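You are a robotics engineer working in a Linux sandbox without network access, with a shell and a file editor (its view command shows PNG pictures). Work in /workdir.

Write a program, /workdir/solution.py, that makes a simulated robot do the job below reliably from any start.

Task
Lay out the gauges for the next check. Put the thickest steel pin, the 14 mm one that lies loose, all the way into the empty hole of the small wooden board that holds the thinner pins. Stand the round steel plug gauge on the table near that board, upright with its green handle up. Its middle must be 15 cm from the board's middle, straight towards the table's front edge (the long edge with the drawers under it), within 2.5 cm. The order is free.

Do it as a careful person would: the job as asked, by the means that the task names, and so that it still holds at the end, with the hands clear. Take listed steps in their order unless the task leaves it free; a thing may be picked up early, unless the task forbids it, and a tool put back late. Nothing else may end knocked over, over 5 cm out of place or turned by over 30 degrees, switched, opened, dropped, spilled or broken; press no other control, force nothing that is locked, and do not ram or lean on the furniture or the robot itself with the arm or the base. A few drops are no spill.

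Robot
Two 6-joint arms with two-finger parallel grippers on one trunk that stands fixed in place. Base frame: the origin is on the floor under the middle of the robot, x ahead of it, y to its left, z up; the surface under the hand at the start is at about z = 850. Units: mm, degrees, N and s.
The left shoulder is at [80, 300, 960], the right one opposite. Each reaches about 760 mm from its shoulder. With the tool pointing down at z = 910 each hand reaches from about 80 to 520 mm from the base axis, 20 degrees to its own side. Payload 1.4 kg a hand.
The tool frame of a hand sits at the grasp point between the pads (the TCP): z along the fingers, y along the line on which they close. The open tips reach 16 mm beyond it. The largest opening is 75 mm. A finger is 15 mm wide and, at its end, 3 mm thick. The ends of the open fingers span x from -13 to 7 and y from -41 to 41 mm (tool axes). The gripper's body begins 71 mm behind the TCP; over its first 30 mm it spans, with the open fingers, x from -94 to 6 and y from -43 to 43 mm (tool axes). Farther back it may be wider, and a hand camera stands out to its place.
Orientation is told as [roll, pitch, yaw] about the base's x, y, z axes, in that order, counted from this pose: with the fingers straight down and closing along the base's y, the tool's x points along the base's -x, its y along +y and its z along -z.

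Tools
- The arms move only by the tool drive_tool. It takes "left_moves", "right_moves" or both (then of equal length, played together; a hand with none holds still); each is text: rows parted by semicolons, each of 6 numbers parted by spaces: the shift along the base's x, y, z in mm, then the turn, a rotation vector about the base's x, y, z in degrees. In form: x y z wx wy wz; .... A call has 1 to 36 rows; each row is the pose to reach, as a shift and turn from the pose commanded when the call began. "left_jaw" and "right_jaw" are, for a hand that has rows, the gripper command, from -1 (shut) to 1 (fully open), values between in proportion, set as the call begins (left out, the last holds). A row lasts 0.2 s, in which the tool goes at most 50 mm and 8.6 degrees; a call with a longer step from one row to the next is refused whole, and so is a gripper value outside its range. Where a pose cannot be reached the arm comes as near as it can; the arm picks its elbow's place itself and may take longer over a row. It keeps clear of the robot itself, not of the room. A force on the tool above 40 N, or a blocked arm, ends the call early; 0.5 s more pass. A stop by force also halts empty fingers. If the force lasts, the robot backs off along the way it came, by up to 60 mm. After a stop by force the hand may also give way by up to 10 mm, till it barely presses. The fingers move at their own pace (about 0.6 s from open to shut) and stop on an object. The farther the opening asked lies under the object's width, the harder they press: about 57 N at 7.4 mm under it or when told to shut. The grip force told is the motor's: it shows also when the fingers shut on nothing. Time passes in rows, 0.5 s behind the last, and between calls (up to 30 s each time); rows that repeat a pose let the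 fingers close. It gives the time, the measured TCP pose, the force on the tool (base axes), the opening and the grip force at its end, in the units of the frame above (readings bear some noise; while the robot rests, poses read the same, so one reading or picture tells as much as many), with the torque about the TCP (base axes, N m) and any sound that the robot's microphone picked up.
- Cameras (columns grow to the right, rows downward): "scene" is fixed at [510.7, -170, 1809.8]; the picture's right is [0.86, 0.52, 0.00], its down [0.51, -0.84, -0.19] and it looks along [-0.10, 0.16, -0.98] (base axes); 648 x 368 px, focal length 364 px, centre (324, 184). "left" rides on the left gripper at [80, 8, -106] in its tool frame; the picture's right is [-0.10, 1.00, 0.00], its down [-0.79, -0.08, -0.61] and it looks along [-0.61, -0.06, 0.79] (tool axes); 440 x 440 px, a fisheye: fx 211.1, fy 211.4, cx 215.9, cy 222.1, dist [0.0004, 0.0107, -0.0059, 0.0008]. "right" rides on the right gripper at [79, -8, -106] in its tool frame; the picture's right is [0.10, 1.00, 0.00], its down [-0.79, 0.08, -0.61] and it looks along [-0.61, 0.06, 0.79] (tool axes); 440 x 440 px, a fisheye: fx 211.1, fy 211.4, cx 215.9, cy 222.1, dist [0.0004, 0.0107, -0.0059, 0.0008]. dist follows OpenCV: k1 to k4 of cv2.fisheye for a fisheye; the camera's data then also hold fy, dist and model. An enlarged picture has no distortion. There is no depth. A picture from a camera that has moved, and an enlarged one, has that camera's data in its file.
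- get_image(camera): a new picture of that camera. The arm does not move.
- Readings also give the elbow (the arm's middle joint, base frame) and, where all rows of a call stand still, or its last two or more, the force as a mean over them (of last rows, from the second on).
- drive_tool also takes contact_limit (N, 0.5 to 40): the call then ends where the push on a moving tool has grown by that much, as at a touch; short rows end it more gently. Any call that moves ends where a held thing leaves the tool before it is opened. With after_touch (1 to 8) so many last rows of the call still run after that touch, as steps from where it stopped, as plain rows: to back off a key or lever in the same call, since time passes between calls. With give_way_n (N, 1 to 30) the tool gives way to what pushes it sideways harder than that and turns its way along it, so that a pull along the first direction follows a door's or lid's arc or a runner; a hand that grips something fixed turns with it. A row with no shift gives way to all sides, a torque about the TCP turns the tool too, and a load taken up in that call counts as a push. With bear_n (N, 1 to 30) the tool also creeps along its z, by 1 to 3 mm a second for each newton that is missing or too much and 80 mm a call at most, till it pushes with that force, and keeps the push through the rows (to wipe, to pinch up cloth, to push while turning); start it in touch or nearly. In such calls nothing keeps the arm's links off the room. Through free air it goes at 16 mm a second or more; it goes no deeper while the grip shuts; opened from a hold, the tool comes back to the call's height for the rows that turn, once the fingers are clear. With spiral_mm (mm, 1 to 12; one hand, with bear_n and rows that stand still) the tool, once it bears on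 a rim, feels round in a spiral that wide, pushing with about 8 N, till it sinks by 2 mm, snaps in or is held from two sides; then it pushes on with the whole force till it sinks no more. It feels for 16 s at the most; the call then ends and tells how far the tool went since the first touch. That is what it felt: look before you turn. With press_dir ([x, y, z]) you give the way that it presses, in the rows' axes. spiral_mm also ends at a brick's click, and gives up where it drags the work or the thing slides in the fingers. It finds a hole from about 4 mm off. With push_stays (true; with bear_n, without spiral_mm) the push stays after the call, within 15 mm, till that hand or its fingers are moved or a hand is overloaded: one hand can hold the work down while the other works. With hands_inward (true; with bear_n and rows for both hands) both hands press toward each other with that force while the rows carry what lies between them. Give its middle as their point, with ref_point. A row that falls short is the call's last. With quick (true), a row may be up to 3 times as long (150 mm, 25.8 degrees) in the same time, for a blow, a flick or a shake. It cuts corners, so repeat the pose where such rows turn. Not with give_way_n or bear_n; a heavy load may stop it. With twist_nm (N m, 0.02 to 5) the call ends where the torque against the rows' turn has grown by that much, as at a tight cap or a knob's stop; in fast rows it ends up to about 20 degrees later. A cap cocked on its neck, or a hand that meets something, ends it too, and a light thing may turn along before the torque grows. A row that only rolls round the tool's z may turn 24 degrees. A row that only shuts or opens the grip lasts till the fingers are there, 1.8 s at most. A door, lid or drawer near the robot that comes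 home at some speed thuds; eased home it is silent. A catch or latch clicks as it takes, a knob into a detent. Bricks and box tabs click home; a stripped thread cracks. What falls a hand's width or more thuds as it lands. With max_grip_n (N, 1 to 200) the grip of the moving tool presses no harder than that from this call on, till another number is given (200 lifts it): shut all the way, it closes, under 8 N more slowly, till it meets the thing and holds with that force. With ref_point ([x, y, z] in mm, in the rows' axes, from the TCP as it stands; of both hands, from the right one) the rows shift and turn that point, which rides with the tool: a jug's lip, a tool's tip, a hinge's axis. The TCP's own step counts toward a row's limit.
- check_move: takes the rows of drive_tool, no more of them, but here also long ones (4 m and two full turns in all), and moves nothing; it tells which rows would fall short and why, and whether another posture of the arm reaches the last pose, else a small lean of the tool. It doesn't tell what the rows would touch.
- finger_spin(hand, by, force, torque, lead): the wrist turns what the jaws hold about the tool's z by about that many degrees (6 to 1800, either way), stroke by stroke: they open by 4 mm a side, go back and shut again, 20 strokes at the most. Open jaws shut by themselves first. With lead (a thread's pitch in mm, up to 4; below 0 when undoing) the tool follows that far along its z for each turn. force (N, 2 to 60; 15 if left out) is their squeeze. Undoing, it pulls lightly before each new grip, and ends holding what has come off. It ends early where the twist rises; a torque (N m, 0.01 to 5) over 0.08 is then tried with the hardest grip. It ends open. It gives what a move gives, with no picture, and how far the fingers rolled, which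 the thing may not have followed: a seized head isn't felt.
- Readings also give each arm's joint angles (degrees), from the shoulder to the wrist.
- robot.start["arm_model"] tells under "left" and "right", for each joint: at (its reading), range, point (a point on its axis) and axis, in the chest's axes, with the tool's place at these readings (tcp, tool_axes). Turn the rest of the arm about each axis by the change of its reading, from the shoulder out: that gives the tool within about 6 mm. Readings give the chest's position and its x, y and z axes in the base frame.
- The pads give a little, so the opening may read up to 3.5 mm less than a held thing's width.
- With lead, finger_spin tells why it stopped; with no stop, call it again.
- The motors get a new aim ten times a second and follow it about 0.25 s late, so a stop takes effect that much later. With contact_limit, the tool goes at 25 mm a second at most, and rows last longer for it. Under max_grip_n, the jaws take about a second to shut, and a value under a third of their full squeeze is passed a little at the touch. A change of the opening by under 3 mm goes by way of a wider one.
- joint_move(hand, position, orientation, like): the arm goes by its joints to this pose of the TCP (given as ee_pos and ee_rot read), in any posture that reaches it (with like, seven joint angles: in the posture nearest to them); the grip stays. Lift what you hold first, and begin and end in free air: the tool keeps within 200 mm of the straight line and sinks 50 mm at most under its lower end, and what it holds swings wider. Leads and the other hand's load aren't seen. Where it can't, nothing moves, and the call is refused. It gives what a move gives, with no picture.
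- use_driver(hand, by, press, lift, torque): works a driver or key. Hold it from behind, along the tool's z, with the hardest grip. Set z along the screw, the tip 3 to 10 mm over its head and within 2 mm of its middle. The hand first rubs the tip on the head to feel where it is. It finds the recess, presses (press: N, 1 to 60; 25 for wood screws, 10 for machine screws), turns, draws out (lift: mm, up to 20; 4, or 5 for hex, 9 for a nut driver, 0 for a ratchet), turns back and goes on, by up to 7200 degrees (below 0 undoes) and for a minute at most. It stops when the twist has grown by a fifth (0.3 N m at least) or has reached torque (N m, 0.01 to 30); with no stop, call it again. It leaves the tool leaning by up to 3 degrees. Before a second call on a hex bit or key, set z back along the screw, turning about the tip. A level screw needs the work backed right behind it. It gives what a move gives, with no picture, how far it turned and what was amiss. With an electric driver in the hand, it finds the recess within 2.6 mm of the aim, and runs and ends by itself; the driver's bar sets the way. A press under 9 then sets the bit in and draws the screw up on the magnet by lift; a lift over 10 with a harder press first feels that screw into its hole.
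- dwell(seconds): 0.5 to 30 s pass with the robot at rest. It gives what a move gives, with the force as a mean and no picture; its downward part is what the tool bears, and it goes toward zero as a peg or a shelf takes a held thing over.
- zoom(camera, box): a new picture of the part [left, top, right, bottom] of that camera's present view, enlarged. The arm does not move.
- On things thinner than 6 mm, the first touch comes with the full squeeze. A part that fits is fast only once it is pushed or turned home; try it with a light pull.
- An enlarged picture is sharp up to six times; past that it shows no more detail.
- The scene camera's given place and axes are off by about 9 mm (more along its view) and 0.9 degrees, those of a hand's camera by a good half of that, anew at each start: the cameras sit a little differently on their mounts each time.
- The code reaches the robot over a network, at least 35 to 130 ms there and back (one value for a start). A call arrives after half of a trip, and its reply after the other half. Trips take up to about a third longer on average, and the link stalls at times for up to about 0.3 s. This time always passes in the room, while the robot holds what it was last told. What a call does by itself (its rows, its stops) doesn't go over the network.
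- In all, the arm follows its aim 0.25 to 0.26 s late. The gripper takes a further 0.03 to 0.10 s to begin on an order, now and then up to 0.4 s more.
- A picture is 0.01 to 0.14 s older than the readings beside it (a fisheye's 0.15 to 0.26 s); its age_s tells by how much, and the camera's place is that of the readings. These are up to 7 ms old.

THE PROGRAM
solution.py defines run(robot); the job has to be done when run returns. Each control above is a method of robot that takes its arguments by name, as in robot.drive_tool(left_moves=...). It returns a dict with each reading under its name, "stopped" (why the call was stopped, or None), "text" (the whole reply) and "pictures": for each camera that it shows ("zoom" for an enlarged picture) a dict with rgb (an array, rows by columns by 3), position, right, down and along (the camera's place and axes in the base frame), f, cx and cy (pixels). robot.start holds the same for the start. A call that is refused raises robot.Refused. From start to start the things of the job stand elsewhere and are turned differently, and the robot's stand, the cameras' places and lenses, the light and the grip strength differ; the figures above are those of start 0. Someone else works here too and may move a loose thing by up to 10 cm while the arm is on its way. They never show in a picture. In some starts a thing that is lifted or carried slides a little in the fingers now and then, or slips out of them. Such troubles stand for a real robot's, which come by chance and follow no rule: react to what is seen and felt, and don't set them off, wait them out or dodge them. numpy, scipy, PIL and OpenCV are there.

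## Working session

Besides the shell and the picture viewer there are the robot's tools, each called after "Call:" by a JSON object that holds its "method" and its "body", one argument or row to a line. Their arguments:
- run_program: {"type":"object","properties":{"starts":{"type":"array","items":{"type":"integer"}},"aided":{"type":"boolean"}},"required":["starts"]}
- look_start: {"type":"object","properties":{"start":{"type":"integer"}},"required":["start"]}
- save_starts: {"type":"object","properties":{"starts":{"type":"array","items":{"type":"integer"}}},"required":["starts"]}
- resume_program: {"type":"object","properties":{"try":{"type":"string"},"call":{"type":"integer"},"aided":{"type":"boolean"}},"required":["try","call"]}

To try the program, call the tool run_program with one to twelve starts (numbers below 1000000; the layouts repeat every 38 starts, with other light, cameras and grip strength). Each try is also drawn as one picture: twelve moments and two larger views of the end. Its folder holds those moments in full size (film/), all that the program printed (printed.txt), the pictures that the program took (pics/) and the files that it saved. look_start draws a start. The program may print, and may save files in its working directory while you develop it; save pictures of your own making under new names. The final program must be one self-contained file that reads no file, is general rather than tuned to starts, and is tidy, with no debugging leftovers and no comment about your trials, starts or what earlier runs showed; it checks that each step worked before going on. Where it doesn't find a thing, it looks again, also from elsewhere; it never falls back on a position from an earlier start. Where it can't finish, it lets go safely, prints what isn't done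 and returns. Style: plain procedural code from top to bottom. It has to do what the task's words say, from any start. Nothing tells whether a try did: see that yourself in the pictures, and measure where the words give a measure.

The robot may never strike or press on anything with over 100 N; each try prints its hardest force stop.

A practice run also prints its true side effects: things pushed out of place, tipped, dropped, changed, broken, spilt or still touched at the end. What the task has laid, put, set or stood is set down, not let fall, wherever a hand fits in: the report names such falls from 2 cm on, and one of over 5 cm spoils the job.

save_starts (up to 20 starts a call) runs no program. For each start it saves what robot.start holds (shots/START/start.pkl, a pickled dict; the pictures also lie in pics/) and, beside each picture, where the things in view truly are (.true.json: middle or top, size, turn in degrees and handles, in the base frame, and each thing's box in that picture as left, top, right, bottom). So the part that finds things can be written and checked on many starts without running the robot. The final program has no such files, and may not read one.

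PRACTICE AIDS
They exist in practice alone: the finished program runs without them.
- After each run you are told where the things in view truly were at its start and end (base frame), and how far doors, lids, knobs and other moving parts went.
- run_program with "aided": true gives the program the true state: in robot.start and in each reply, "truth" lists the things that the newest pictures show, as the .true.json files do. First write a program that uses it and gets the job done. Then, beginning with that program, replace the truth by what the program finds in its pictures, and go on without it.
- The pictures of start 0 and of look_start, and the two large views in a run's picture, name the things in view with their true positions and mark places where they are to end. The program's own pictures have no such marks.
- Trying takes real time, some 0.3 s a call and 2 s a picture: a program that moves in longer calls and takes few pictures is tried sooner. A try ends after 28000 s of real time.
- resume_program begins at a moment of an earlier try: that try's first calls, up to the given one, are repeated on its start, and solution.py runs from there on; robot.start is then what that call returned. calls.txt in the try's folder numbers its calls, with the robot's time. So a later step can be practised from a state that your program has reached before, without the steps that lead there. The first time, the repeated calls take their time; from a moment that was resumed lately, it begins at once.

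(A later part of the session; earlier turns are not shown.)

```bash
cd /workdir; ls -R runs/003_start0 | head -60; cut -c1-900 runs/003_start0/printed.txt | head -120; cat runs/003_start0/calls.txt
```

```text
runs/003_start0:
calls.txt
film
film.png
pics
printed.txt
solution.py

runs/003_start0/film:
00_0s.png
01_0s.png
02_0s.png
03_0s.png
04_0s.png
05_0s.png
06_3s.png
07_3s.png
08_3s.png
09_3s.png
10_3s.png
11_3s.png

runs/003_start0/pics:
000_left.json
000_left.png
000_right.json
000_right.png
000_scene.json
000_scene.png
001_zoom.json
001_zoom.png
002_zoom.json
002_zoom.png
003_zoom.json
003_zoom.png
005_zoom.json
005_zoom.png
006_zoom.json
006_zoom.png
007_zoom.json
007_zoom.png
008_zoom.json
008_zoom.png
011_right.json
011_right.png
['Refused', 'start']
dict_keys(['stopped', 'text', 'time', 'left_ee_pos', 'left_ee_rot', 'left_ft_force', 'left_ft_torque', 'left_finger_gap', 'left_grip_force', 'left_joint angles', 'left_elbow', 'right_ee_pos', 'right_ee_rot', 'right_ft_force', 'right_ft_torque', 'right_finger_gap', 'right_grip_force', 'right_joint angles', 'right_elbow', 'chest position', 'chest axes', 'truth', 'pictures', 'arm_model'])
0.9739317893981934 dict_keys(['stopped', 'text', '4.60 times; it has an f, cx and cy of its own', 'truth', 'pictures']) 4.60 times; it has an f, cx and cy of its own {'position': array([ 510.7, -170. , 1809.8]), 'right': array([0.8553, 0.5182, 0.    ]), 'down': array([ 0.5091, -0.8404, -0.1859]), 'along': array([-0.0963,  0.159 , -0.9826]), 'f': 1673.6, 'cx': 158.4, 'cy': 404.8, 'age_s': 0.071, 'rgb': (368, 648, 3)}
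0.48142147064208984 dict_keys(['stopped', 'text', '4.60 times; it has an f, cx and cy of its own', 'truth', 'pictures']) 4.60 times; it has an f, cx and cy of its own {'position': array([ 510.7, -170. , 1809.8]), 'right': array([0.8553, 0.5182, 0.    ]), 'down': array([ 0.5091, -0.8404, -0.1859]), 'along': array([-0.0963,  0.159 , -0.9826]), 'f': 1673.6, 'cx': -44.0, 'cy': 69.0, 'age_s': 0.054, 'rgb': (368, 648, 3)}
0.537240743637085 dict_keys(['stopped', 'text', '4.60 times; it has an f, cx and cy of its own', 'truth', 'pictures']) 4.60 times; it has an f, cx and cy of its own {'position': array([ 510.7, -170. , 1809.8]), 'right': array([0.8553, 0.5182, 0.    ]), 'down': array([ 0.5091, -0.8404, -0.1859]), 'along': array([-0.0963,  0.159 , -0.9826]), 'f': 1673.6, 'cx': 287.2, 'cy': -335.8, 'age_s': 0.114, 'rgb': (368, 648, 3)}
1.062246322631836 dict_keys(['stopped', 'text', 'time', 'left_ee_pos', 'left_ee_rot', 'left_ft_force', 'left_ft_torque', 'left_finger_gap', 'left_grip_force', 'left_joint angles', 'left_elbow', 'right_ee_pos', 'right_ee_rot', 'right_ft_force', 'right_ft_torque', 'right_finger_gap', 'right_grip_force', 'right_joint angles', 'right_elbow', "left joints allow a turn about the tool's z of", "right joints allow a turn about the tool's z of", 'chest position', 'chest axes', 'truth', 'pictures']) time: 1.3
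left_ee_pos: [392.0, 300.3, 946.4]
left_ee_rot: [0.3, 1.7, -0.5]
left_ft_force: [-4.2, -0.8, -3.5]
left_ft_torque: [-0.03, -0.07, 0.0]
left_finger_gap: 30.4
left_grip_force: 0.1
left_joint angles: [0.2, 25.0, 0.0, 82.0, 74.8, 90.3, -0.3]
left_elbow: [191.0, 300.0, 1198.9]
right_ee_pos: [396.5, -300.0, 939.1]
right_ee_rot: [-0.4, 0.9, 0.6]
right_ft_force: [-0.6, 0.5, -1.8]
right_ft_torque: [0.03, -0.02, 0.04]
right_finger_gap: 0.0
right_grip_force: 40.5
right_joint angles: [0.2, 25.3, 0.0, 83.1, 72.6, 90.4, -0.4]
right_elbow: [192.9, -298.9, 1199.1]
left joints allow a turn about the tool's z of: [120.0, -120.0]
right joints allow a turn about the tool's z of: [120.0, -120.0]
chest position: [0.1, 0.1, 960.0]
chest axes: [[1.0, 0.0, 0.0], [0.0, 1.0, 0.0], [0.0, 0.0, 1.0]] dict_keys([])
0.8213603496551514 1.85 times; it has an f, cx and cy of its own {'position': array([ 315.5,  308.7, 1055.7]), 'right': array([0.1066, 0.9943, 0.0035]), 'down': array([ 0.8048, -0.0883,  0.5869]), 'along': array([ 0.5839, -0.0598, -0.8096]), 'f': 391.4, 'cx': 209.2, 'cy': 225.2, 'age_s': 0.225, 'rgb': (440, 440, 3)}
0.6366462707519531 5.89 times; it has an f, cx and cy of its own {'position': array([ 318.3, -308.2, 1047.7]), 'right': array([-0.1077,  0.9942, -0.0035]), 'down': array([0.796 , 0.0883, 0.5989]), 'along': array([ 0.5957,  0.0617, -0.8008]), 'f': 1243.1, 'cx': 216.4, 'cy': 254.2, 'age_s': 0.218, 'rgb': (440, 440, 3)}
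1.057610273361206 0.49 times; it has an f, cx and cy of its own {'position': array([ 318.3, -308.2, 1047.7]), 'right': array([-0.1078,  0.9942, -0.0034]), 'down': array([0.7959, 0.0883, 0.5989]), 'along': array([ 0.5957,  0.0618, -0.8008]), 'f': 102.6, 'cx': 219.8, 'cy': 219.8, 'age_s': 0.211, 'rgb': (440, 440, 3)}
0.6012558937072754 1.56 times; it has an f, cx and cy of its own {'position': array([ 318.3, -308.2, 1047.7]), 'right': array([-0.1078,  0.9942, -0.0034]), 'down': array([0.7959, 0.0883, 0.599 ]), 'along': array([ 0.5958,  0.0618, -0.8008]), 'f': 329.3, 'cx': 210.3, 'cy': 243.4, 'age_s': 0.204, 'rgb': (440, 440, 3)}
0.31919074058532715 {'stopped': None, 'text': 'left hand would fall short: row 1 (row 1: joint 4 at its end (1 is at the shoulder); short by 322.0 mm and 0.0 degrees; no clear posture reaches the last pose from here)', 'left hand would fall short': 'row 1 (row 1: joint 4 at its end (1 is at the shoulder); short by 322.0 mm and 0.0 degrees; no clear posture reaches the last pose from here)', 'truth': [{'name': 'pin gauge', 'centre': [435.0, 150.0, 857.0], 'size': [14.0, 14.0, 70.0], 'yaw': -90.0, 'tilt': 90, 'foot_top_z': [850.0, 864.0]}, {'name': '14 mm hole', 'top': [630.0, -34.0, 858.0], 'size': [14.0, 14.0], 'yaw': -90.0}, {'name': 'plug gauge', 'centre': [583.0, -250.0, 912.0], 'size': [74.0, 74.0, 125.0], 'yaw': 21.0, 'tilt': 0, 'foot_top_z': [850.0, 975.0]}, {'name': 'loading table', 'top': [690.0, 271.0, 850.0], 'size': [1204.0, 716.0], 'yaw': -90.0}, {'name': 'tool holder', 'cent
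0.7799263000488281 {'stopped': None, 'text': 'time: 2.7\nleft_ee_pos: [392.2, 300.1, 946.8]\nleft_ee_rot: [0.3, 1.7, -0.5]\nleft_ft_force: [0.1, -0.1, -2.2]\nleft_mean force: [0.21, 0.04, -2.27]\nleft_ft_torque: [-0.01, -0.04, 0.01]\nleft_finger_gap: 30.4\nleft_grip_force: 0.0\nleft_joint angles: [0.2, 24.9, 0.0, 81.9, 74.8, 90.3, -0.3]\nleft_elbow: [191.0, 299.2, 1199.2]\nright_ee_pos: [396.6, -300.0, 939.2]\nright_ee_rot: [-0.3, 0.9, 0.6]\nright_ft_force: [0.0, 0.4, -1.2]\nright_mean force: [-0.23, -0.32, -1.96]\nright_ft_torque: [0.01, -0.08, 0.0]\nright_finger_gap: 0.0\nright_grip_force: 39.9\nright_joint angles: [0.2, 25.3, 0.0, 83.0, 72.5, 90.3, -0.4]\nright_elbow: [192.9, -298.9, 1199.1]\nchest position: [0.1, 0.1, 960.0]\nchest axes: [[1.0, 0.0, 0.0], [0.0, 1.0, 0.0], [0.0, 0.0, 1.0]]', 'time': 2.7, 'left_ee_pos': [392.2, 300.1, 946.8], 'left_ee_rot': [0.3, 1.7, -0.5], 'left_ft_f
0.9916524887084961 dict_keys(['stopped', 'text', 'taken', 'truth', 'pictures']) taken
[{'name': 'pin gauge', 'centre': [435.0, 150.0, 857.0], 'size': [14.0, 14.0, 70.0], 'yaw': -90.0, 'tilt': 90, 'foot_top_z': [850.0, 864.0]}, {'name': '14 mm hole', 'top': [630.0, -34.0, 858.0], 'size': [14.0, 14.0], 'yaw': -90.0}, {'name': 'plug gauge', 'centre': [583.0, -250.0, 912.0], 'size': [74.0, 74.0, 125.0], 'yaw': 21.0, 'tilt': 0, 'foot_top_z': [850.0, 975.0]}, {'name': 'loading table', 'top': [690.0, 271.0, 850.0], 'size': [1204.0, 716.0], 'yaw': -90.0}, {'name': 'tool holder', 'centre': [380.0, -505.0, 937.0], 'size': [46.0, 46.0, 149.0], 'yaw': -90.0, 'tilt': 0, 'foot_top_z': [863.0, 1012.0]}, {'name': 'tool holder rack', 'centre': [485.0, -505.0, 881.0], 'size': [290.0, 85.0, 62.0], 'yaw': 0.0, 'tilt': 0, 'foot_top_z': [850.0, 912.0]}, {'name': 'tool holder', 'centre': [520.0, -505.0, 945.0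], 'size': [46.0, 46.0, 165.0], 'yaw': -90.0, 'tilt': 0, 'foot_top_z': [863.0, 1028.0]}
1 0.0 s zoom
2 0.1 s zoom
3 0.1 s zoom
4 1.3 s drive_tool
5 1.4 s zoom
6 1.4 s zoom
7 1.5 s zoom
8 1.5 s zoom
9 1.7 s check_move
10 2.7 s dwell
11 2.8 s get_image
```

```bash
cd /workdir; cat > dev/sheet.py <<'E'
import sys
from PIL import Image, ImageDraw
out=sys.argv[1]; cols=int(sys.argv[2]); fs=sys.argv[3:]
ims=[Image.open(f).convert('RGB') for f in fs]
w=max(i.width for i in ims); h=max(i.height for i in ims)
W=Image.new('RGB',(w*cols,h*((len(ims)+cols-1)//cols)))
for k,(i,f) in enumerate(zip(ims,fs)):
    W.paste(i,((k%cols)*w,(k//cols)*h)); ImageDraw.Draw(W).text(((k%cols)*w+3,(k//cols)*h+3),f.split('/')[-1],fill=(255,255,0))
W.save(out)
E
python3 dev/sheet.py pics/a.png 3 runs/003_start0/pics/00[1-8]_zoom.png runs/003_start0/pics/011_right.png runs/003_start0/film/11_3s.png
```

```text
(no output)
```

View /workdir/pics/a.png

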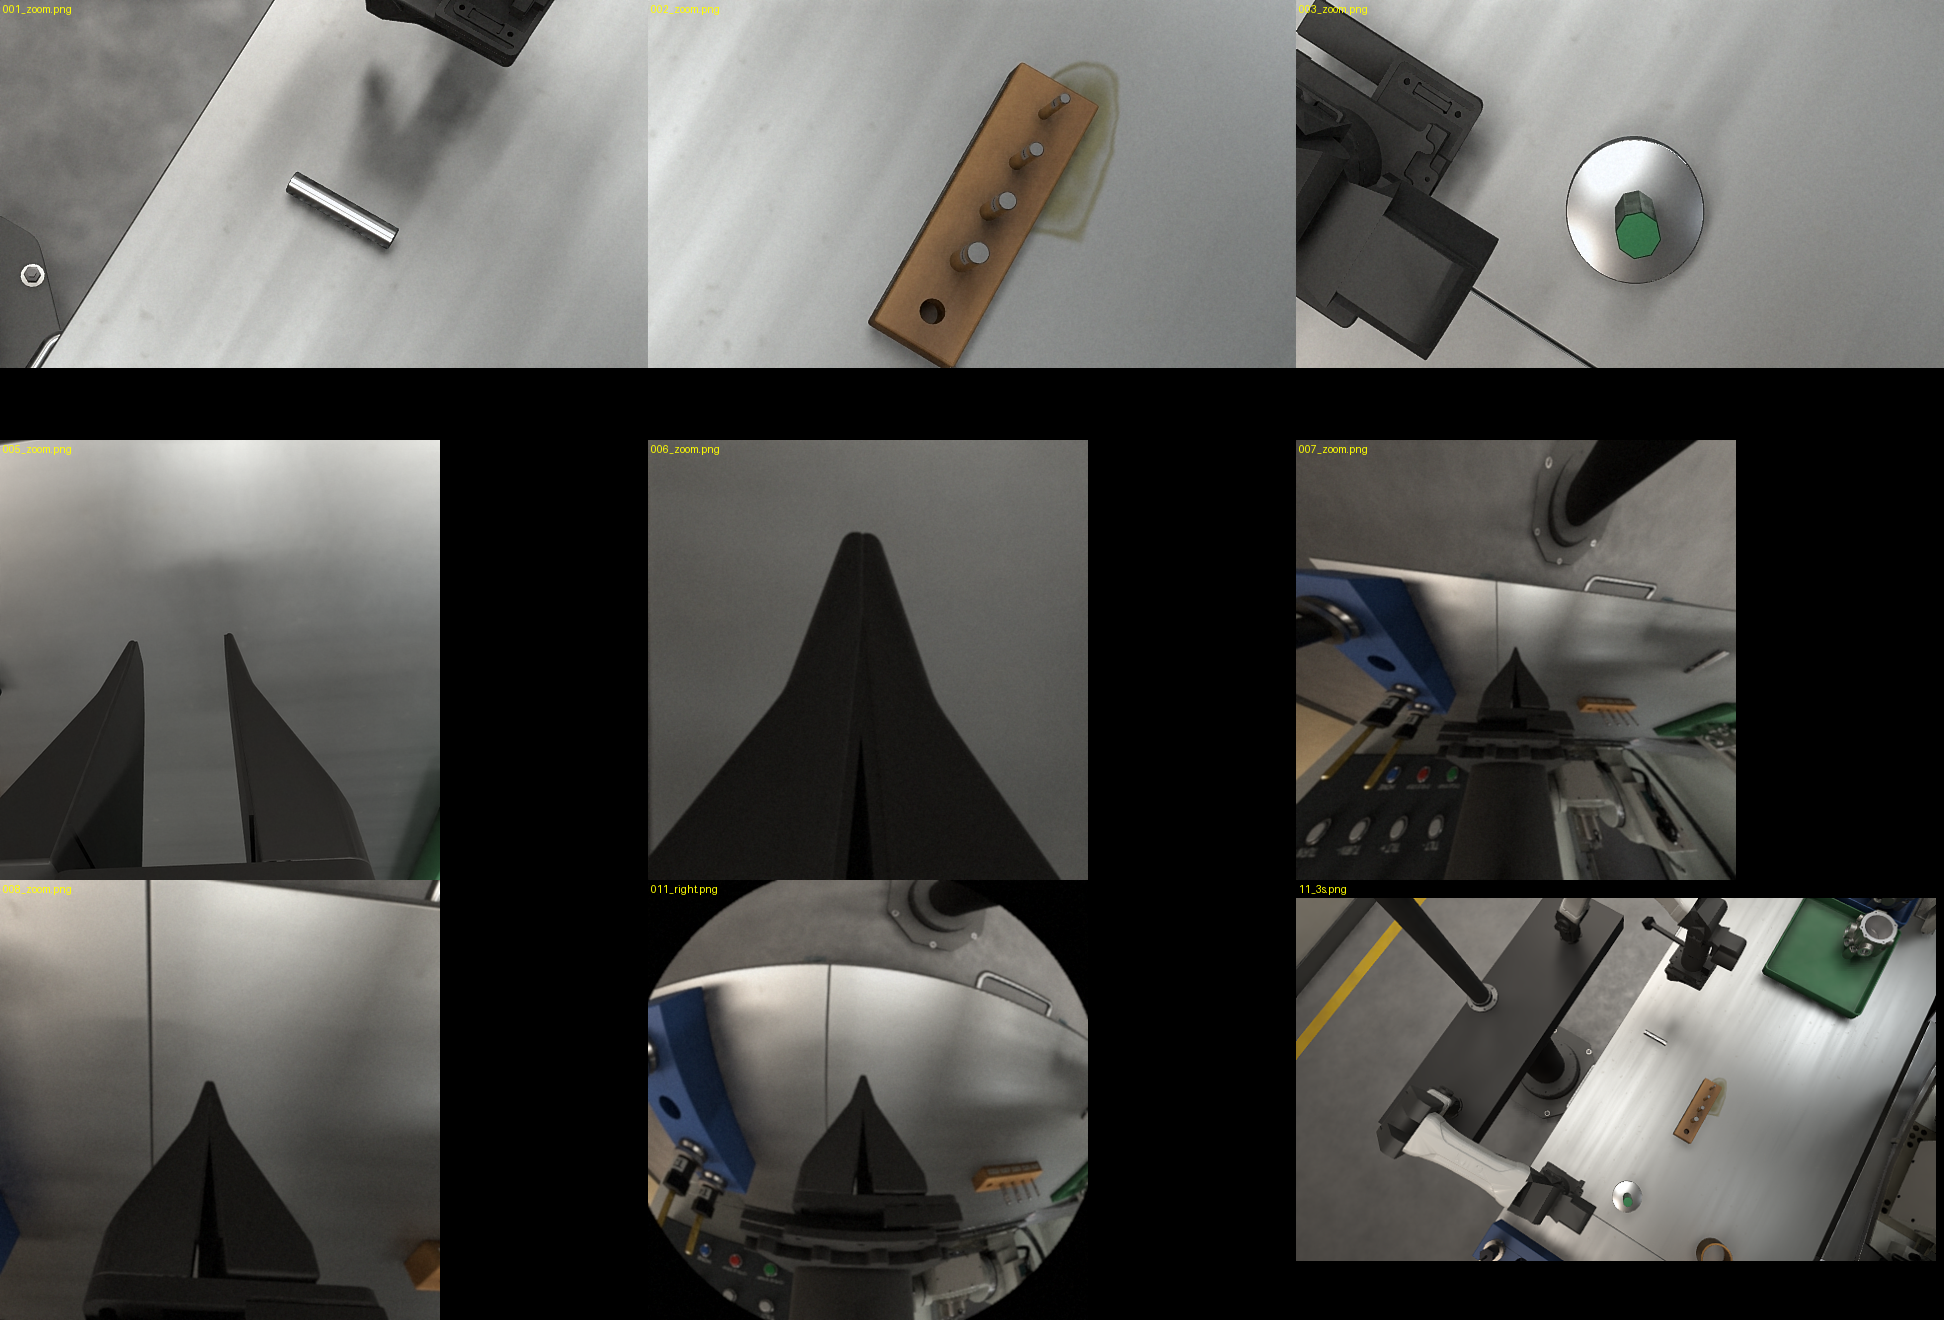

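```bash
cd /workdir/dev; cat > logwrap.py <<'E'


# ---- development logging ----
import pickle as _pk
class _Log:
    def __init__(s, robot):
        s._r = robot; s.start = robot.start; s.Refused = robot.Refused; s.log = []; s.n = 0; s.truth = robot.start.get('truth')
        s._add('start', {}, robot.start)
    def _add(s, name, kw, r):
        import sys
        f = sys._getframe(2); st = []
        while f and len(st) < 6:
            st.append(f.f_code.co_name); f = f.f_back
        e = {k: v for k, v in r.items() if k not in ('pictures',)}
        e['pictures'] = {c: {a: b for a, b in p.items() if a != 'rgb'} for c, p in r.get('pictures', {}).items()}
        s.log.append(dict(n=s.n, name=name, kw=kw, r=e, stack=st, tag=globals().get('TAG')))
        if r.get('truth'): s.truth = r['truth']
    def __getattr__(s, name):
        fn = getattr(s._r, name)
        def call(**kw):
            s.n += 1
            r = fn(**kw); s._add(name, kw, r); return r
        return call
_run = run
def run(robot):
    L = _Log(robot); globals()['LOG'] = L
    try:
        _run(L)
    finally:
        _pk.dump(L.log, open('log.pkl', 'wb'))
E
cat > lib0.py <<'E'
import numpy as np, cv2
from scipy.spatial.transform import Rotation as Rot
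np.set_printoptions(precision=1, suppress=True, linewidth=200)
DOWN=np.diag([-1.,1,-1]); UP=np.array([0,0,1.])
S={}
def ori(a,yaw,roll=0): return Rot.from_euler('xyz',[roll,-a,yaw],degrees=True).as_matrix()@DOWN
def pose(h): return np.array(S[h+'_ee_pos'],float), Rot.from_euler('xyz',S[h+'_ee_rot'],degrees=True).as_matrix()@DOWN
def drive(robot,h,d,w=(0,0,0),step=25,turn=6,jaw=None,hold=0,**kw):
    d=np.array(d,float); w=np.array(w,float)
    n=int(min(36-hold,max(1,np.ceil(1.3*max(np.linalg.norm(d)/step,np.linalg.norm(w)/turn)))))
    t=np.arange(1,n+1)/n; t=0.5*t+0.5*(1-np.cos(np.pi*t))/2
    t=list(t)+[1]*hold
    a={h+'_moves':';'.join(' '.join('%.2f'%x for x in np.r_[d*k,w*k]) for k in t)}
    if jaw is not None: a[h+'_jaw']=jaw
    r=robot.drive_tool(**a,**kw); S.update(r)
    if r['stopped']: print('  stopped:',r['stopped'])
    return r
def err(h,P,R):
    p,r=pose(h); return P-p, Rot.from_matrix(R@r.T).as_rotvec(degrees=True)
def go(robot,h,P,R,n=0,**kw):
    P=np.array(P,float)
    drive(robot,h,*err(h,P,R),**kw)
    print(LOG.n,h,'go',P,'err',*err(h,P,R),'F',S[h+'_ft_force'])
    for i in range(n):
        drive(robot,h,*err(h,P,R))
        print('     err',*err(h,P,R),'F',S[h+'_ft_force'])
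def jaw(robot,h,gap,**kw):
    r=drive(robot,h,(0,0,0),jaw=max(-1,gap/37.5-1),hold=2,**kw); print(LOG.n,h,'gap',S[h+'_finger_gap'],S[h+'_grip_force'])
def thing(name,size=None):
    for t in LOG.truth:
        if t['name']==name and (size is None or t['size'][0]==size): return t
def tr(robot):
    robot.get_image(camera='scene')
    for t in [thing('pin gauge',14),thing('plug gauge'),thing('pin gauge block')]:
        if t: print('   T',t['name'],t['centre'],t['yaw'],t['tilt'],t['foot_top_z'])
def shots(robot,h,boxes):
    for b in boxes:
        if b is None: robot.get_image(camera=h)
        else: robot.zoom(camera=h,box=b)
        print('  pic',LOG.n,h,b)
def bearing(h,P): return np.degrees(np.arctan2(P[1]-(300 if h=='left' else -300),P[0]-60))
E
cat > e1.py <<'E'
def run(robot):
    S.update(robot.start)
    pin=np.array(thing('pin gauge',14)['centre']); plug=np.array(thing('plug gauge')['centre']); blk=np.array(thing('pin gauge block')['centre'])
    for h in ['left','right']:
        p,R=pose(h); go(robot,h,p+[0,0,130],ori(15,0))
    # plug
    h='right'; G=np.array([plug[0],plug[1],950.]); R=ori(55,bearing(h,G))
    go(robot,h,G-70*R[:,2]+[0,0,40],R)
    go(robot,h,G-60*R[:,2],R,n=2); tr(robot); shots(robot,h,[None,[130,80,310,260]])
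    go(robot,h,G,R,n=2); shots(robot,h,[None,[130,80,310,260]])
    jaw(robot,h,0); tr(robot); print(pose(h)[0])
    go(robot,h,G+[0,0,25],R,n=2); tr(robot); shots(robot,h,[None])
    G=np.array([blk[0]-150,blk[1],950.]); R=ori(55,bearing(h,G))
    go(robot,h,[G[0],G[1]-120,975],R); tr(robot)
    go(robot,h,G+[0,0,25],R,n=1); tr(robot)
    for i in range(9):
        drive(robot,h,[0,0,-5]); print(pose(h)[0],S[h+'_ee_rot'],S[h+'_ft_force'],S[h+'_ft_torque']); tr(robot)
    jaw(robot,h,75); tr(robot); print(pose(h)[0])
    go(robot,h,G-70*R[:,2],R)
    go(robot,h,[380,-200,1060],ori(60,20))
    # pin
    h='left'; R=ori(8,0); G=np.array([pin[0]-25,pin[1],868.])
    go(robot,h,G+[0,0,50],R,n=2,jaw=0.2); tr(robot); shots(robot,h,[None,[140,120,300,280],[170,150,270,250]])
    go(robot,h,G+[0,0,18],R,n=2); shots(robot,h,[None,[140,120,300,280]])
    for i in range(9):
        drive(robot,h,[0,0,-4]); print(pose(h)[0],S[h+'_ee_rot'],S[h+'_ft_force'],S[h+'_ft_torque'])
    shots(robot,h,[None,[140,120,300,280]])
    jaw(robot,h,0); tr(robot); shots(robot,h,[[140,120,300,280]])
    go(robot,h,G+[0,0,50],R); tr(robot); shots(robot,h,[[140,120,300,280]])
    H=np.array([430,120,1030.])
    go(robot,h,[400,150,1030],ori(50,-15)); tr(robot)
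    R=ori(98,-40)
    go(robot,h,H-10*R[:,2],R,n=2); tr(robot); shots(robot,h,[None,[140,120,300,280]])
    h='right'; G=H+[0,0,50]; R=ori(62,50)
    go(robot,h,G-60*R[:,2],R,n=2); shots(robot,h,[None,[140,100,300,260]]); shots(robot,'left',[None])
    go(robot,h,G-25*R[:,2],R,n=2); shots(robot,h,[None,[140,100,300,260]]); shots(robot,'left',[None])
    tr(robot)
E
cat lib0.py e1.py logwrap.py > ../solution.py
```

```text
(no output)
```

Call:
{"method": "run_program", "body": {
  "starts": [0],
  "aided": true
}}

```text
start 0: the program ran to its end; ended at 68 s after 98 calls; force stops 0; side effects: none; picture: runs/004_start0/film.png
truly, at the start (base frame, mm): pin gauge middle [435.0, 150.0, 857.0], turned -90.0 degrees; 14 mm hole top [630.0, -34.0, 858.0], turned -90.0 degrees; plug gauge middle [583.0, -250.0, 912.0], turned 21.0 degrees; loading table top [690.0, 271.0, 850.0], turned -90.0 degrees; tool holder middle [380.0, -505.0, 937.0], turned -90.0 degrees; tool holder rack middle [485.0, -505.0, 881.0], turned 0.0 degrees; tool holder middle [520.0, -505.0, 945.0], turned -90.0 degrees; tool holder middle [590.0, -505.0, 949.0], turned -90.0 degrees; right table drawer middle [482.0, -60.0, 726.0], slid to 0.0 (shut 0.0, open 320.0); pin gauge middle [630.0, 94.0, 893.0], turned -90.0 degrees; pin gauge middle [630.0, 62.0, 893.0], turned -90.0 degrees; left table drawer middle [482.0, 590.0, 726.0], slid to 0.0 (shut 0.0, open 320.0); pin gauge middle [630.0, 30.0, 893.0], turned -90.0 degrees; pin gauge block middle [630.0, 30.0, 865.0], turned -90.0 degrees; pin gauge middle [630.0, -2.0, 893.0], turned -90.0 degrees; bronze sleeve middle [825.0, -350.0, 877.0], turned -70.0 degrees
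truly, at the end (base frame, mm): pin gauge middle [432.0, 133.0, 857.0], turned -91.0 degrees; 14 mm hole top [630.0, -34.0, 858.0], turned -90.0 degrees; plug gauge middle [477.0, 32.0, 912.0], turned 61.0 degrees; loading table top [690.0, 271.0, 850.0], turned -90.0 degrees; pin gauge middle [630.0, 94.0, 893.0], turned -90.0 degrees; pin gauge middle [630.0, 62.0, 893.0], turned -90.0 degrees; pin gauge middle [630.0, 30.0, 893.0], turned -90.0 degrees; pin gauge middle [630.0, -2.0, 893.0], turned -90.0 degrees; pin gauge block middle [630.0, 30.0, 865.0], turned -90.0 degrees; right table drawer middle [482.0, -60.0, 726.0], slid to 0.0 (shut 0.0, open 320.0)
truly, parts that move: right table drawer slides from 0 (shut) to 320 (open) mm: 0 at the start, 0 to 0 on the way, 0 at the end; left table drawer slides from 0 (shut) to 320 (open) mm: 0 at the start, 0 to 0 on the way, 0 at the end; cycle start button slides from 0 (shut) to 4 (open) mm: -0 at the start, -0 to -0 on the way, -0 at the end; tilt minus button slides from 0 (shut) to 4 (open) mm: -0 at the start, -0 to -0 on the way, -0 at the end
[0.0, -8.0, -0.2] [0.0, -0.6, 3.7] [0.06, 0.03, 0.07]
[410.6 150.1 865.6] [0.0, -8.1, -0.2] [2.8, -1.6, 5.7] [0.08, -0.02, 0.04]
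[410.6 150.1 865.5] [0.0, -8.1, -0.2] [3.5, -1.0, 7.3] [0.1, -0.01, 0.08]
[410.6 150.1 865.5] [-0.1, -8.3, -0.2] [3.3, -1.7, 10.3] [0.19, -0.07, 0.06]
  pic 70 left None
  pic 71 left [140, 120, 300, 280]
72 left gap 12.9 57.1
   T pin gauge [436.0, 158.0, 857.0] -91.0 90 [849.0, 865.0]
   T plug gauge [477.0, 32.0, 912.0] 61.0 0 [850.0, 975.0]
   T pin gauge block [630.0, 30.0, 865.0] -90.0 0 [850.0, 880.0]
  pic 74 left [140, 120, 300, 280]
75 left go [410. 150. 918.] err [ 2.9  7.2 24.6] [ 1.2 -1.9  0.7] F [1.1, -0.3, -2.9]
   T pin gauge [432.0, 133.0, 857.0] -91.0 90 [848.0, 866.0]
   T plug gauge [477.0, 32.0, 912.0] 61.0 0 [850.0, 975.0]
   T pin gauge block [630.0, 30.0, 865.0] -90.0 0 [850.0, 880.0]
  pic 77 left [140, 120, 300, 280]
  stopped: stopped in row 2 (left hand): the held thing left the tool; the commanded pose is now the measured one
78 left go [ 400.  150. 1030.] err [ -7.4   8.4 132.6] [ -4.6 -43.1 -12.7] F [-5.1, 0.5, -0.8]
   T pin gauge [432.0, 133.0, 857.0] -91.0 90 [848.0, 866.0]
   T plug gauge [477.0, 32.0, 912.0] 61.0 0 [850.0, 975.0]
   T pin gauge block [630.0, 30.0, 865.0] -90.0 0 [850.0, 880.0]
80 left go [ 422.4  126.4 1028.6] err [ 0.4  0.4 -0.7] [ 0.1 -0.2 -0.2] F [0.4, -1.4, 3.1]
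     err [ 0.1  0.4 -1. ] [ 0.1 -0.1 -0.2] F [-0.2, 0.2, 2.4]
     err [-0.7 -0.2  0.8] [0.1 0.3 0.3] F [-2.9, -1.1, 3.4]
   T pin gauge [432.0, 133.0, 857.0] -91.0 90 [848.0, 866.0]
   T plug gauge [477.0, 32.0, 912.0] 61.0 0 [850.0, 975.0]
   T pin gauge block [630.0, 30.0, 865.0] -90.0 0 [850.0, 880.0]
  pic 84 left None
  pic 85 left [140, 120, 300, 280]
86 right go [ 395.9   79.4 1108.2] err [-1.2  1.9 -1.8] [-0.5  0.1  0.6] F [-5.1, -6.5, -5.4]
     err [ 0.  -0.3 -1.3] [-0.1  0.2 -0. ] F [-2.1, -2.9, -2.3]
     err [-0.1 -0.3 -1.3] [-0.1  0.2 -0. ] F [-0.1, -1.4, 0.0]
  pic 89 right None
  pic 90 right [140, 100, 300, 260]
  pic 91 left None
92 right go [ 415.8  103.1 1091.7] err [3.2 2.8 6.9] [ 1.1 -1.  -0.1] F [-5.2, -6.8, -4.3]
     err [-0.9 -1.3 -1.1] [-0.2  0.3 -0.1] F [-3.7, -5.3, -3.9]
     err [-0.5 -1.5 -1.4] [-0.3  0.3 -0.2] F [1.9, 1.7, 2.1]
  pic 95 right None
  pic 96 right [140, 100, 300, 260]
  pic 97 left None
   T pin gauge [432.0, 133.0, 857.0] -91.0 90 [848.0, 866.0]
   T plug gauge [477.0, 32.0, 912.0] 61.0 0 [850.0, 975.0]
   T pin gauge block [630.0, 30.0, 865.0] -90.0 0 [850.0, 880.0]
```

```bash
cd /workdir; grep -v "block \[630" runs/004_start0/printed.txt | grep -v "T pin gauge \[435.0, 150" | head -75; python3 dev/sheet.py pics/a.png 4 $(ls runs/004_start0/pics/*.png | grep -v scene | grep -v 000_ | head -16)
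```

```text
1 left go [ 393.4  299.7 1021.1] err [0.3 0.3 5.1] [-0.2 -0.7  0. ] F [-0.9, -0.3, -3.0]
2 right go [ 396.5 -300.2 1014.3] err [ 0.5 -0.1  5. ] [ 0.2 -0.9 -0.1] F [4.8, 1.1, 0.5]
3 right go [ 525.9 -255.5 1030.2] err [-0.5  2.5 -5.7] [-0.3  0.7  0.3] F [3.4, -0.4, 2.9]
4 right go [ 534.1 -254.7  984.4] err [ 0.2 -0.7 -4.9] [-0.3  0.7 -0.1] F [0.4, -1.2, 2.7]
     err [0.2 0.1 0.8] [0.  0.1 0. ] F [1.5, 0.2, 1.7]
     err [0.3 0.1 1.7] [ 0.1 -0.1  0.1] F [-2.6, -0.2, 0.0]
   T plug gauge [583.0, -250.0, 912.0] 21.0 0 [850.0, 975.0]
  pic 8 right None
  pic 9 right [130, 80, 310, 260]
10 right go [ 583. -250.  950.] err [2.4 0.3 3.9] [ 0.2 -1.1  0.1] F [-4.5, -1.2, 1.2]
     err [-1.   0.   0.8] [ 0.  -0.1 -0. ] F [-4.7, -0.1, -1.0]
     err [-1.   0.   0.7] [ 0.  -0.1 -0. ] F [-2.3, -0.1, -0.4]
  pic 13 right None
  pic 14 right [130, 80, 310, 260]
15 right gap 20.3 56.9
   T plug gauge [583.0, -250.0, 913.0] 27.0 0 [850.0, 975.0]
[ 584.1 -249.8  949.5]
17 right go [ 583. -250.  975.] err [ 4.4  0.  24. ] [ 0.7 -2.5 -0.4] F [0.3, -0.7, -6.1]
     err [ 9.3  0.7 21.6] [ 0.6 -4.3  0. ] F [0.5, -0.5, -11.2]
     err [10.2  0.9 21.1] [ 0.5 -4.6  0.1] F [-1.3, -0.4, -10.1]
   T plug gauge [569.0, -252.0, 914.0] 28.0 2 [849.0, 978.0]
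  pic 21 right None
22 right go [480. -90. 975.] err [ 0.3 11.7  6.3] [-2.2 -4.1  1.8] F [4.5, 1.3, -8.6]
   T plug gauge [475.0, -98.0, 929.0] 59.0 4 [863.0, 994.0]
24 right go [480.  30. 975.] err [0.8 5.8 4.7] [ 2.6  1.  -2.7] F [-7.7, -5.8, -9.8]
     err [-1.3  0.9  1.9] [1.  0.4 0.2] F [-5.8, -5.4, -10.8]
   T plug gauge [479.0, 32.0, 931.0] 61.0 2 [867.0, 995.0]
  stopped: stopped in row 1 (right hand): the arm was blocked; the commanded pose is now the measured one
[471.5  21.2 953.2] [-1.8, -50.1, 39.4] [0.2, 0.2, -1.3] [0.06, 0.15, 0.05]
   T plug gauge [468.0, 23.0, 913.0] 61.0 1 [850.0, 977.0]
[473.   21.9 952.7] [-1.7, -50.7, 39.3] [2.8, 1.6, 2.4] [-0.05, 0.31, 0.08]
   T plug gauge [469.0, 25.0, 913.0] 61.0 1 [850.0, 976.0]
[474.   23.2 952.1] [-1.5, -51.4, 39.1] [2.5, 1.0, 3.7] [-0.05, 0.44, 0.11]
   T plug gauge [470.0, 26.0, 913.0] 61.0 0 [850.0, 976.0]
[474.3  24.1 951.7] [-1.4, -51.9, 39.1] [-1.6, -1.6, 2.1] [0.01, 0.45, 0.16]
   T plug gauge [471.0, 26.0, 913.0] 61.0 0 [850.0, 976.0]
[476.6  24.2 951.2] [-1.3, -52.7, 38.8] [-2.6, -3.3, 3.3] [-0.05, 0.44, 0.08]
   T plug gauge [472.0, 28.0, 913.0] 61.0 0 [850.0, 975.0]
[477.2  26.3 950.8] [-1.2, -53.5, 38.7] [-2.0, -1.8, 5.6] [-0.06, 0.39, 0.08]
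   T plug gauge [473.0, 29.0, 913.0] 61.0 0 [850.0, 975.0]
[478.5  27.2 950.5] [-1.1, -54.2, 38.7] [-1.8, -1.3, 5.1] [-0.04, 0.42, 0.08]
   T plug gauge [474.0, 30.0, 912.0] 61.0 0 [850.0, 975.0]
[479.5  28.8 950.1] [-1.1, -55.1, 38.7] [-2.4, -2.1, 6.0] [-0.16, 0.37, 0.01]
   T plug gauge [476.0, 31.0, 912.0] 61.0 0 [850.0, 975.0]
[481.   29.7 950. ] [-1.0, -55.8, 38.7] [-2.1, -1.3, 6.6] [-0.17, 0.36, 0.05]
   T plug gauge [477.0, 32.0, 912.0] 61.0 0 [850.0, 975.0]
45 right gap 74.9 0.0
   T plug gauge [477.0, 32.0, 912.0] 61.0 0 [850.0, 975.0]
[480.2  28.4 935.2]
47 right go [434.9  -5.4 990.2] err [-5.1 -1.4  6.6] [0.6 0.2 0.3] F [6.7, 5.2, 1.0]
48 right go [ 380. -200. 1060.] err [ 1.8 -0.9 -3.2] [-0.2  0.4 -0.4] F [2.5, 1.4, 0.6]
49 left go [410. 150. 918.] err [ 1.5 -1.1 -1.6] [ 0.2 -0.1  0.3] F [-5.8, 4.0, -1.1]
     err [0.3 0.  0.1] [-0.3 -0.  -0. ] F [-1.8, 1.9, 0.1]
     err [-1.5  0.5  0.1] [ 0.1  0.4 -0.3] F [-2.8, 1.2, -0.2]
   T plug gauge [477.0, 32.0, 912.0] 61.0 0 [850.0, 975.0]
  pic 53 left None
  pic 54 left [140, 120, 300, 280]
  pic 55 left [170, 150, 270, 250]
56 left go [410. 150. 886.] err [-2.4  1.3 -3.5] [ 0.2  0.4 -0.3] F [0.1, 0.3, 3.4]
     err [1.2 0.  1.7] [-0.1 -0.2 -0.1] F [4.0, -1.8, 1.0]
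     err [1.6 0.  2. ] [-0.1 -0.3 -0.1] F [-1.4, 0.2, 0.4]
  pic 59 left None
  pic 60 left [140, 120, 300, 280]
[409.6 149.6 882.3] [0.0, -7.9, 0.1] [-1.4, 0.7, 0.8] [0.0, 0.02, 0.0]
[410.7 149.7 880.1] [-0.1, -8.1, -0.1] [0.7, -1.6, 2.2] [0.05, 0.06, 0.05]
[410.7 149.5 875.3] [0.0, -8.0, -0.2] [-0.6, 0.0, 1.2] [0.02, 0.02, 0.05]
[410.  150.  871.4] [0.0, -8.0, -0.2] [-0.2, 0.5, 1.1] [0.04, 0.03, 0.01]
[410.6 150.1 867.2] [0.0, -8.0, -0.2] [0.4, -0.5, 1.7] [0.01, 0.05, 0.03]
[410.6 150.1 865.6] [0.0, -8.0, -0.2] [0.0, -0.6, 3.7] [0.06, 0.03, 0.07]
[410.6 150.1 865.6] [0.0, -8.1, -0.2] [2.8, -1.6, 5.7] [0.08, -0.02, 0.04]
[410.6 150.1 865.5] [0.0, -8.1, -0.2] [3.5, -1.0, 7.3] [0.1, -0.01, 0.08]
[410.6 150.1 865.5] [-0.1, -8.3, -0.2] [3.3, -1.7, 10.3] [0.19, -0.07, 0.06]
  pic 70 left None
  pic 71 left [140, 120, 300, 280]
72 left gap 12.9 57.1
```

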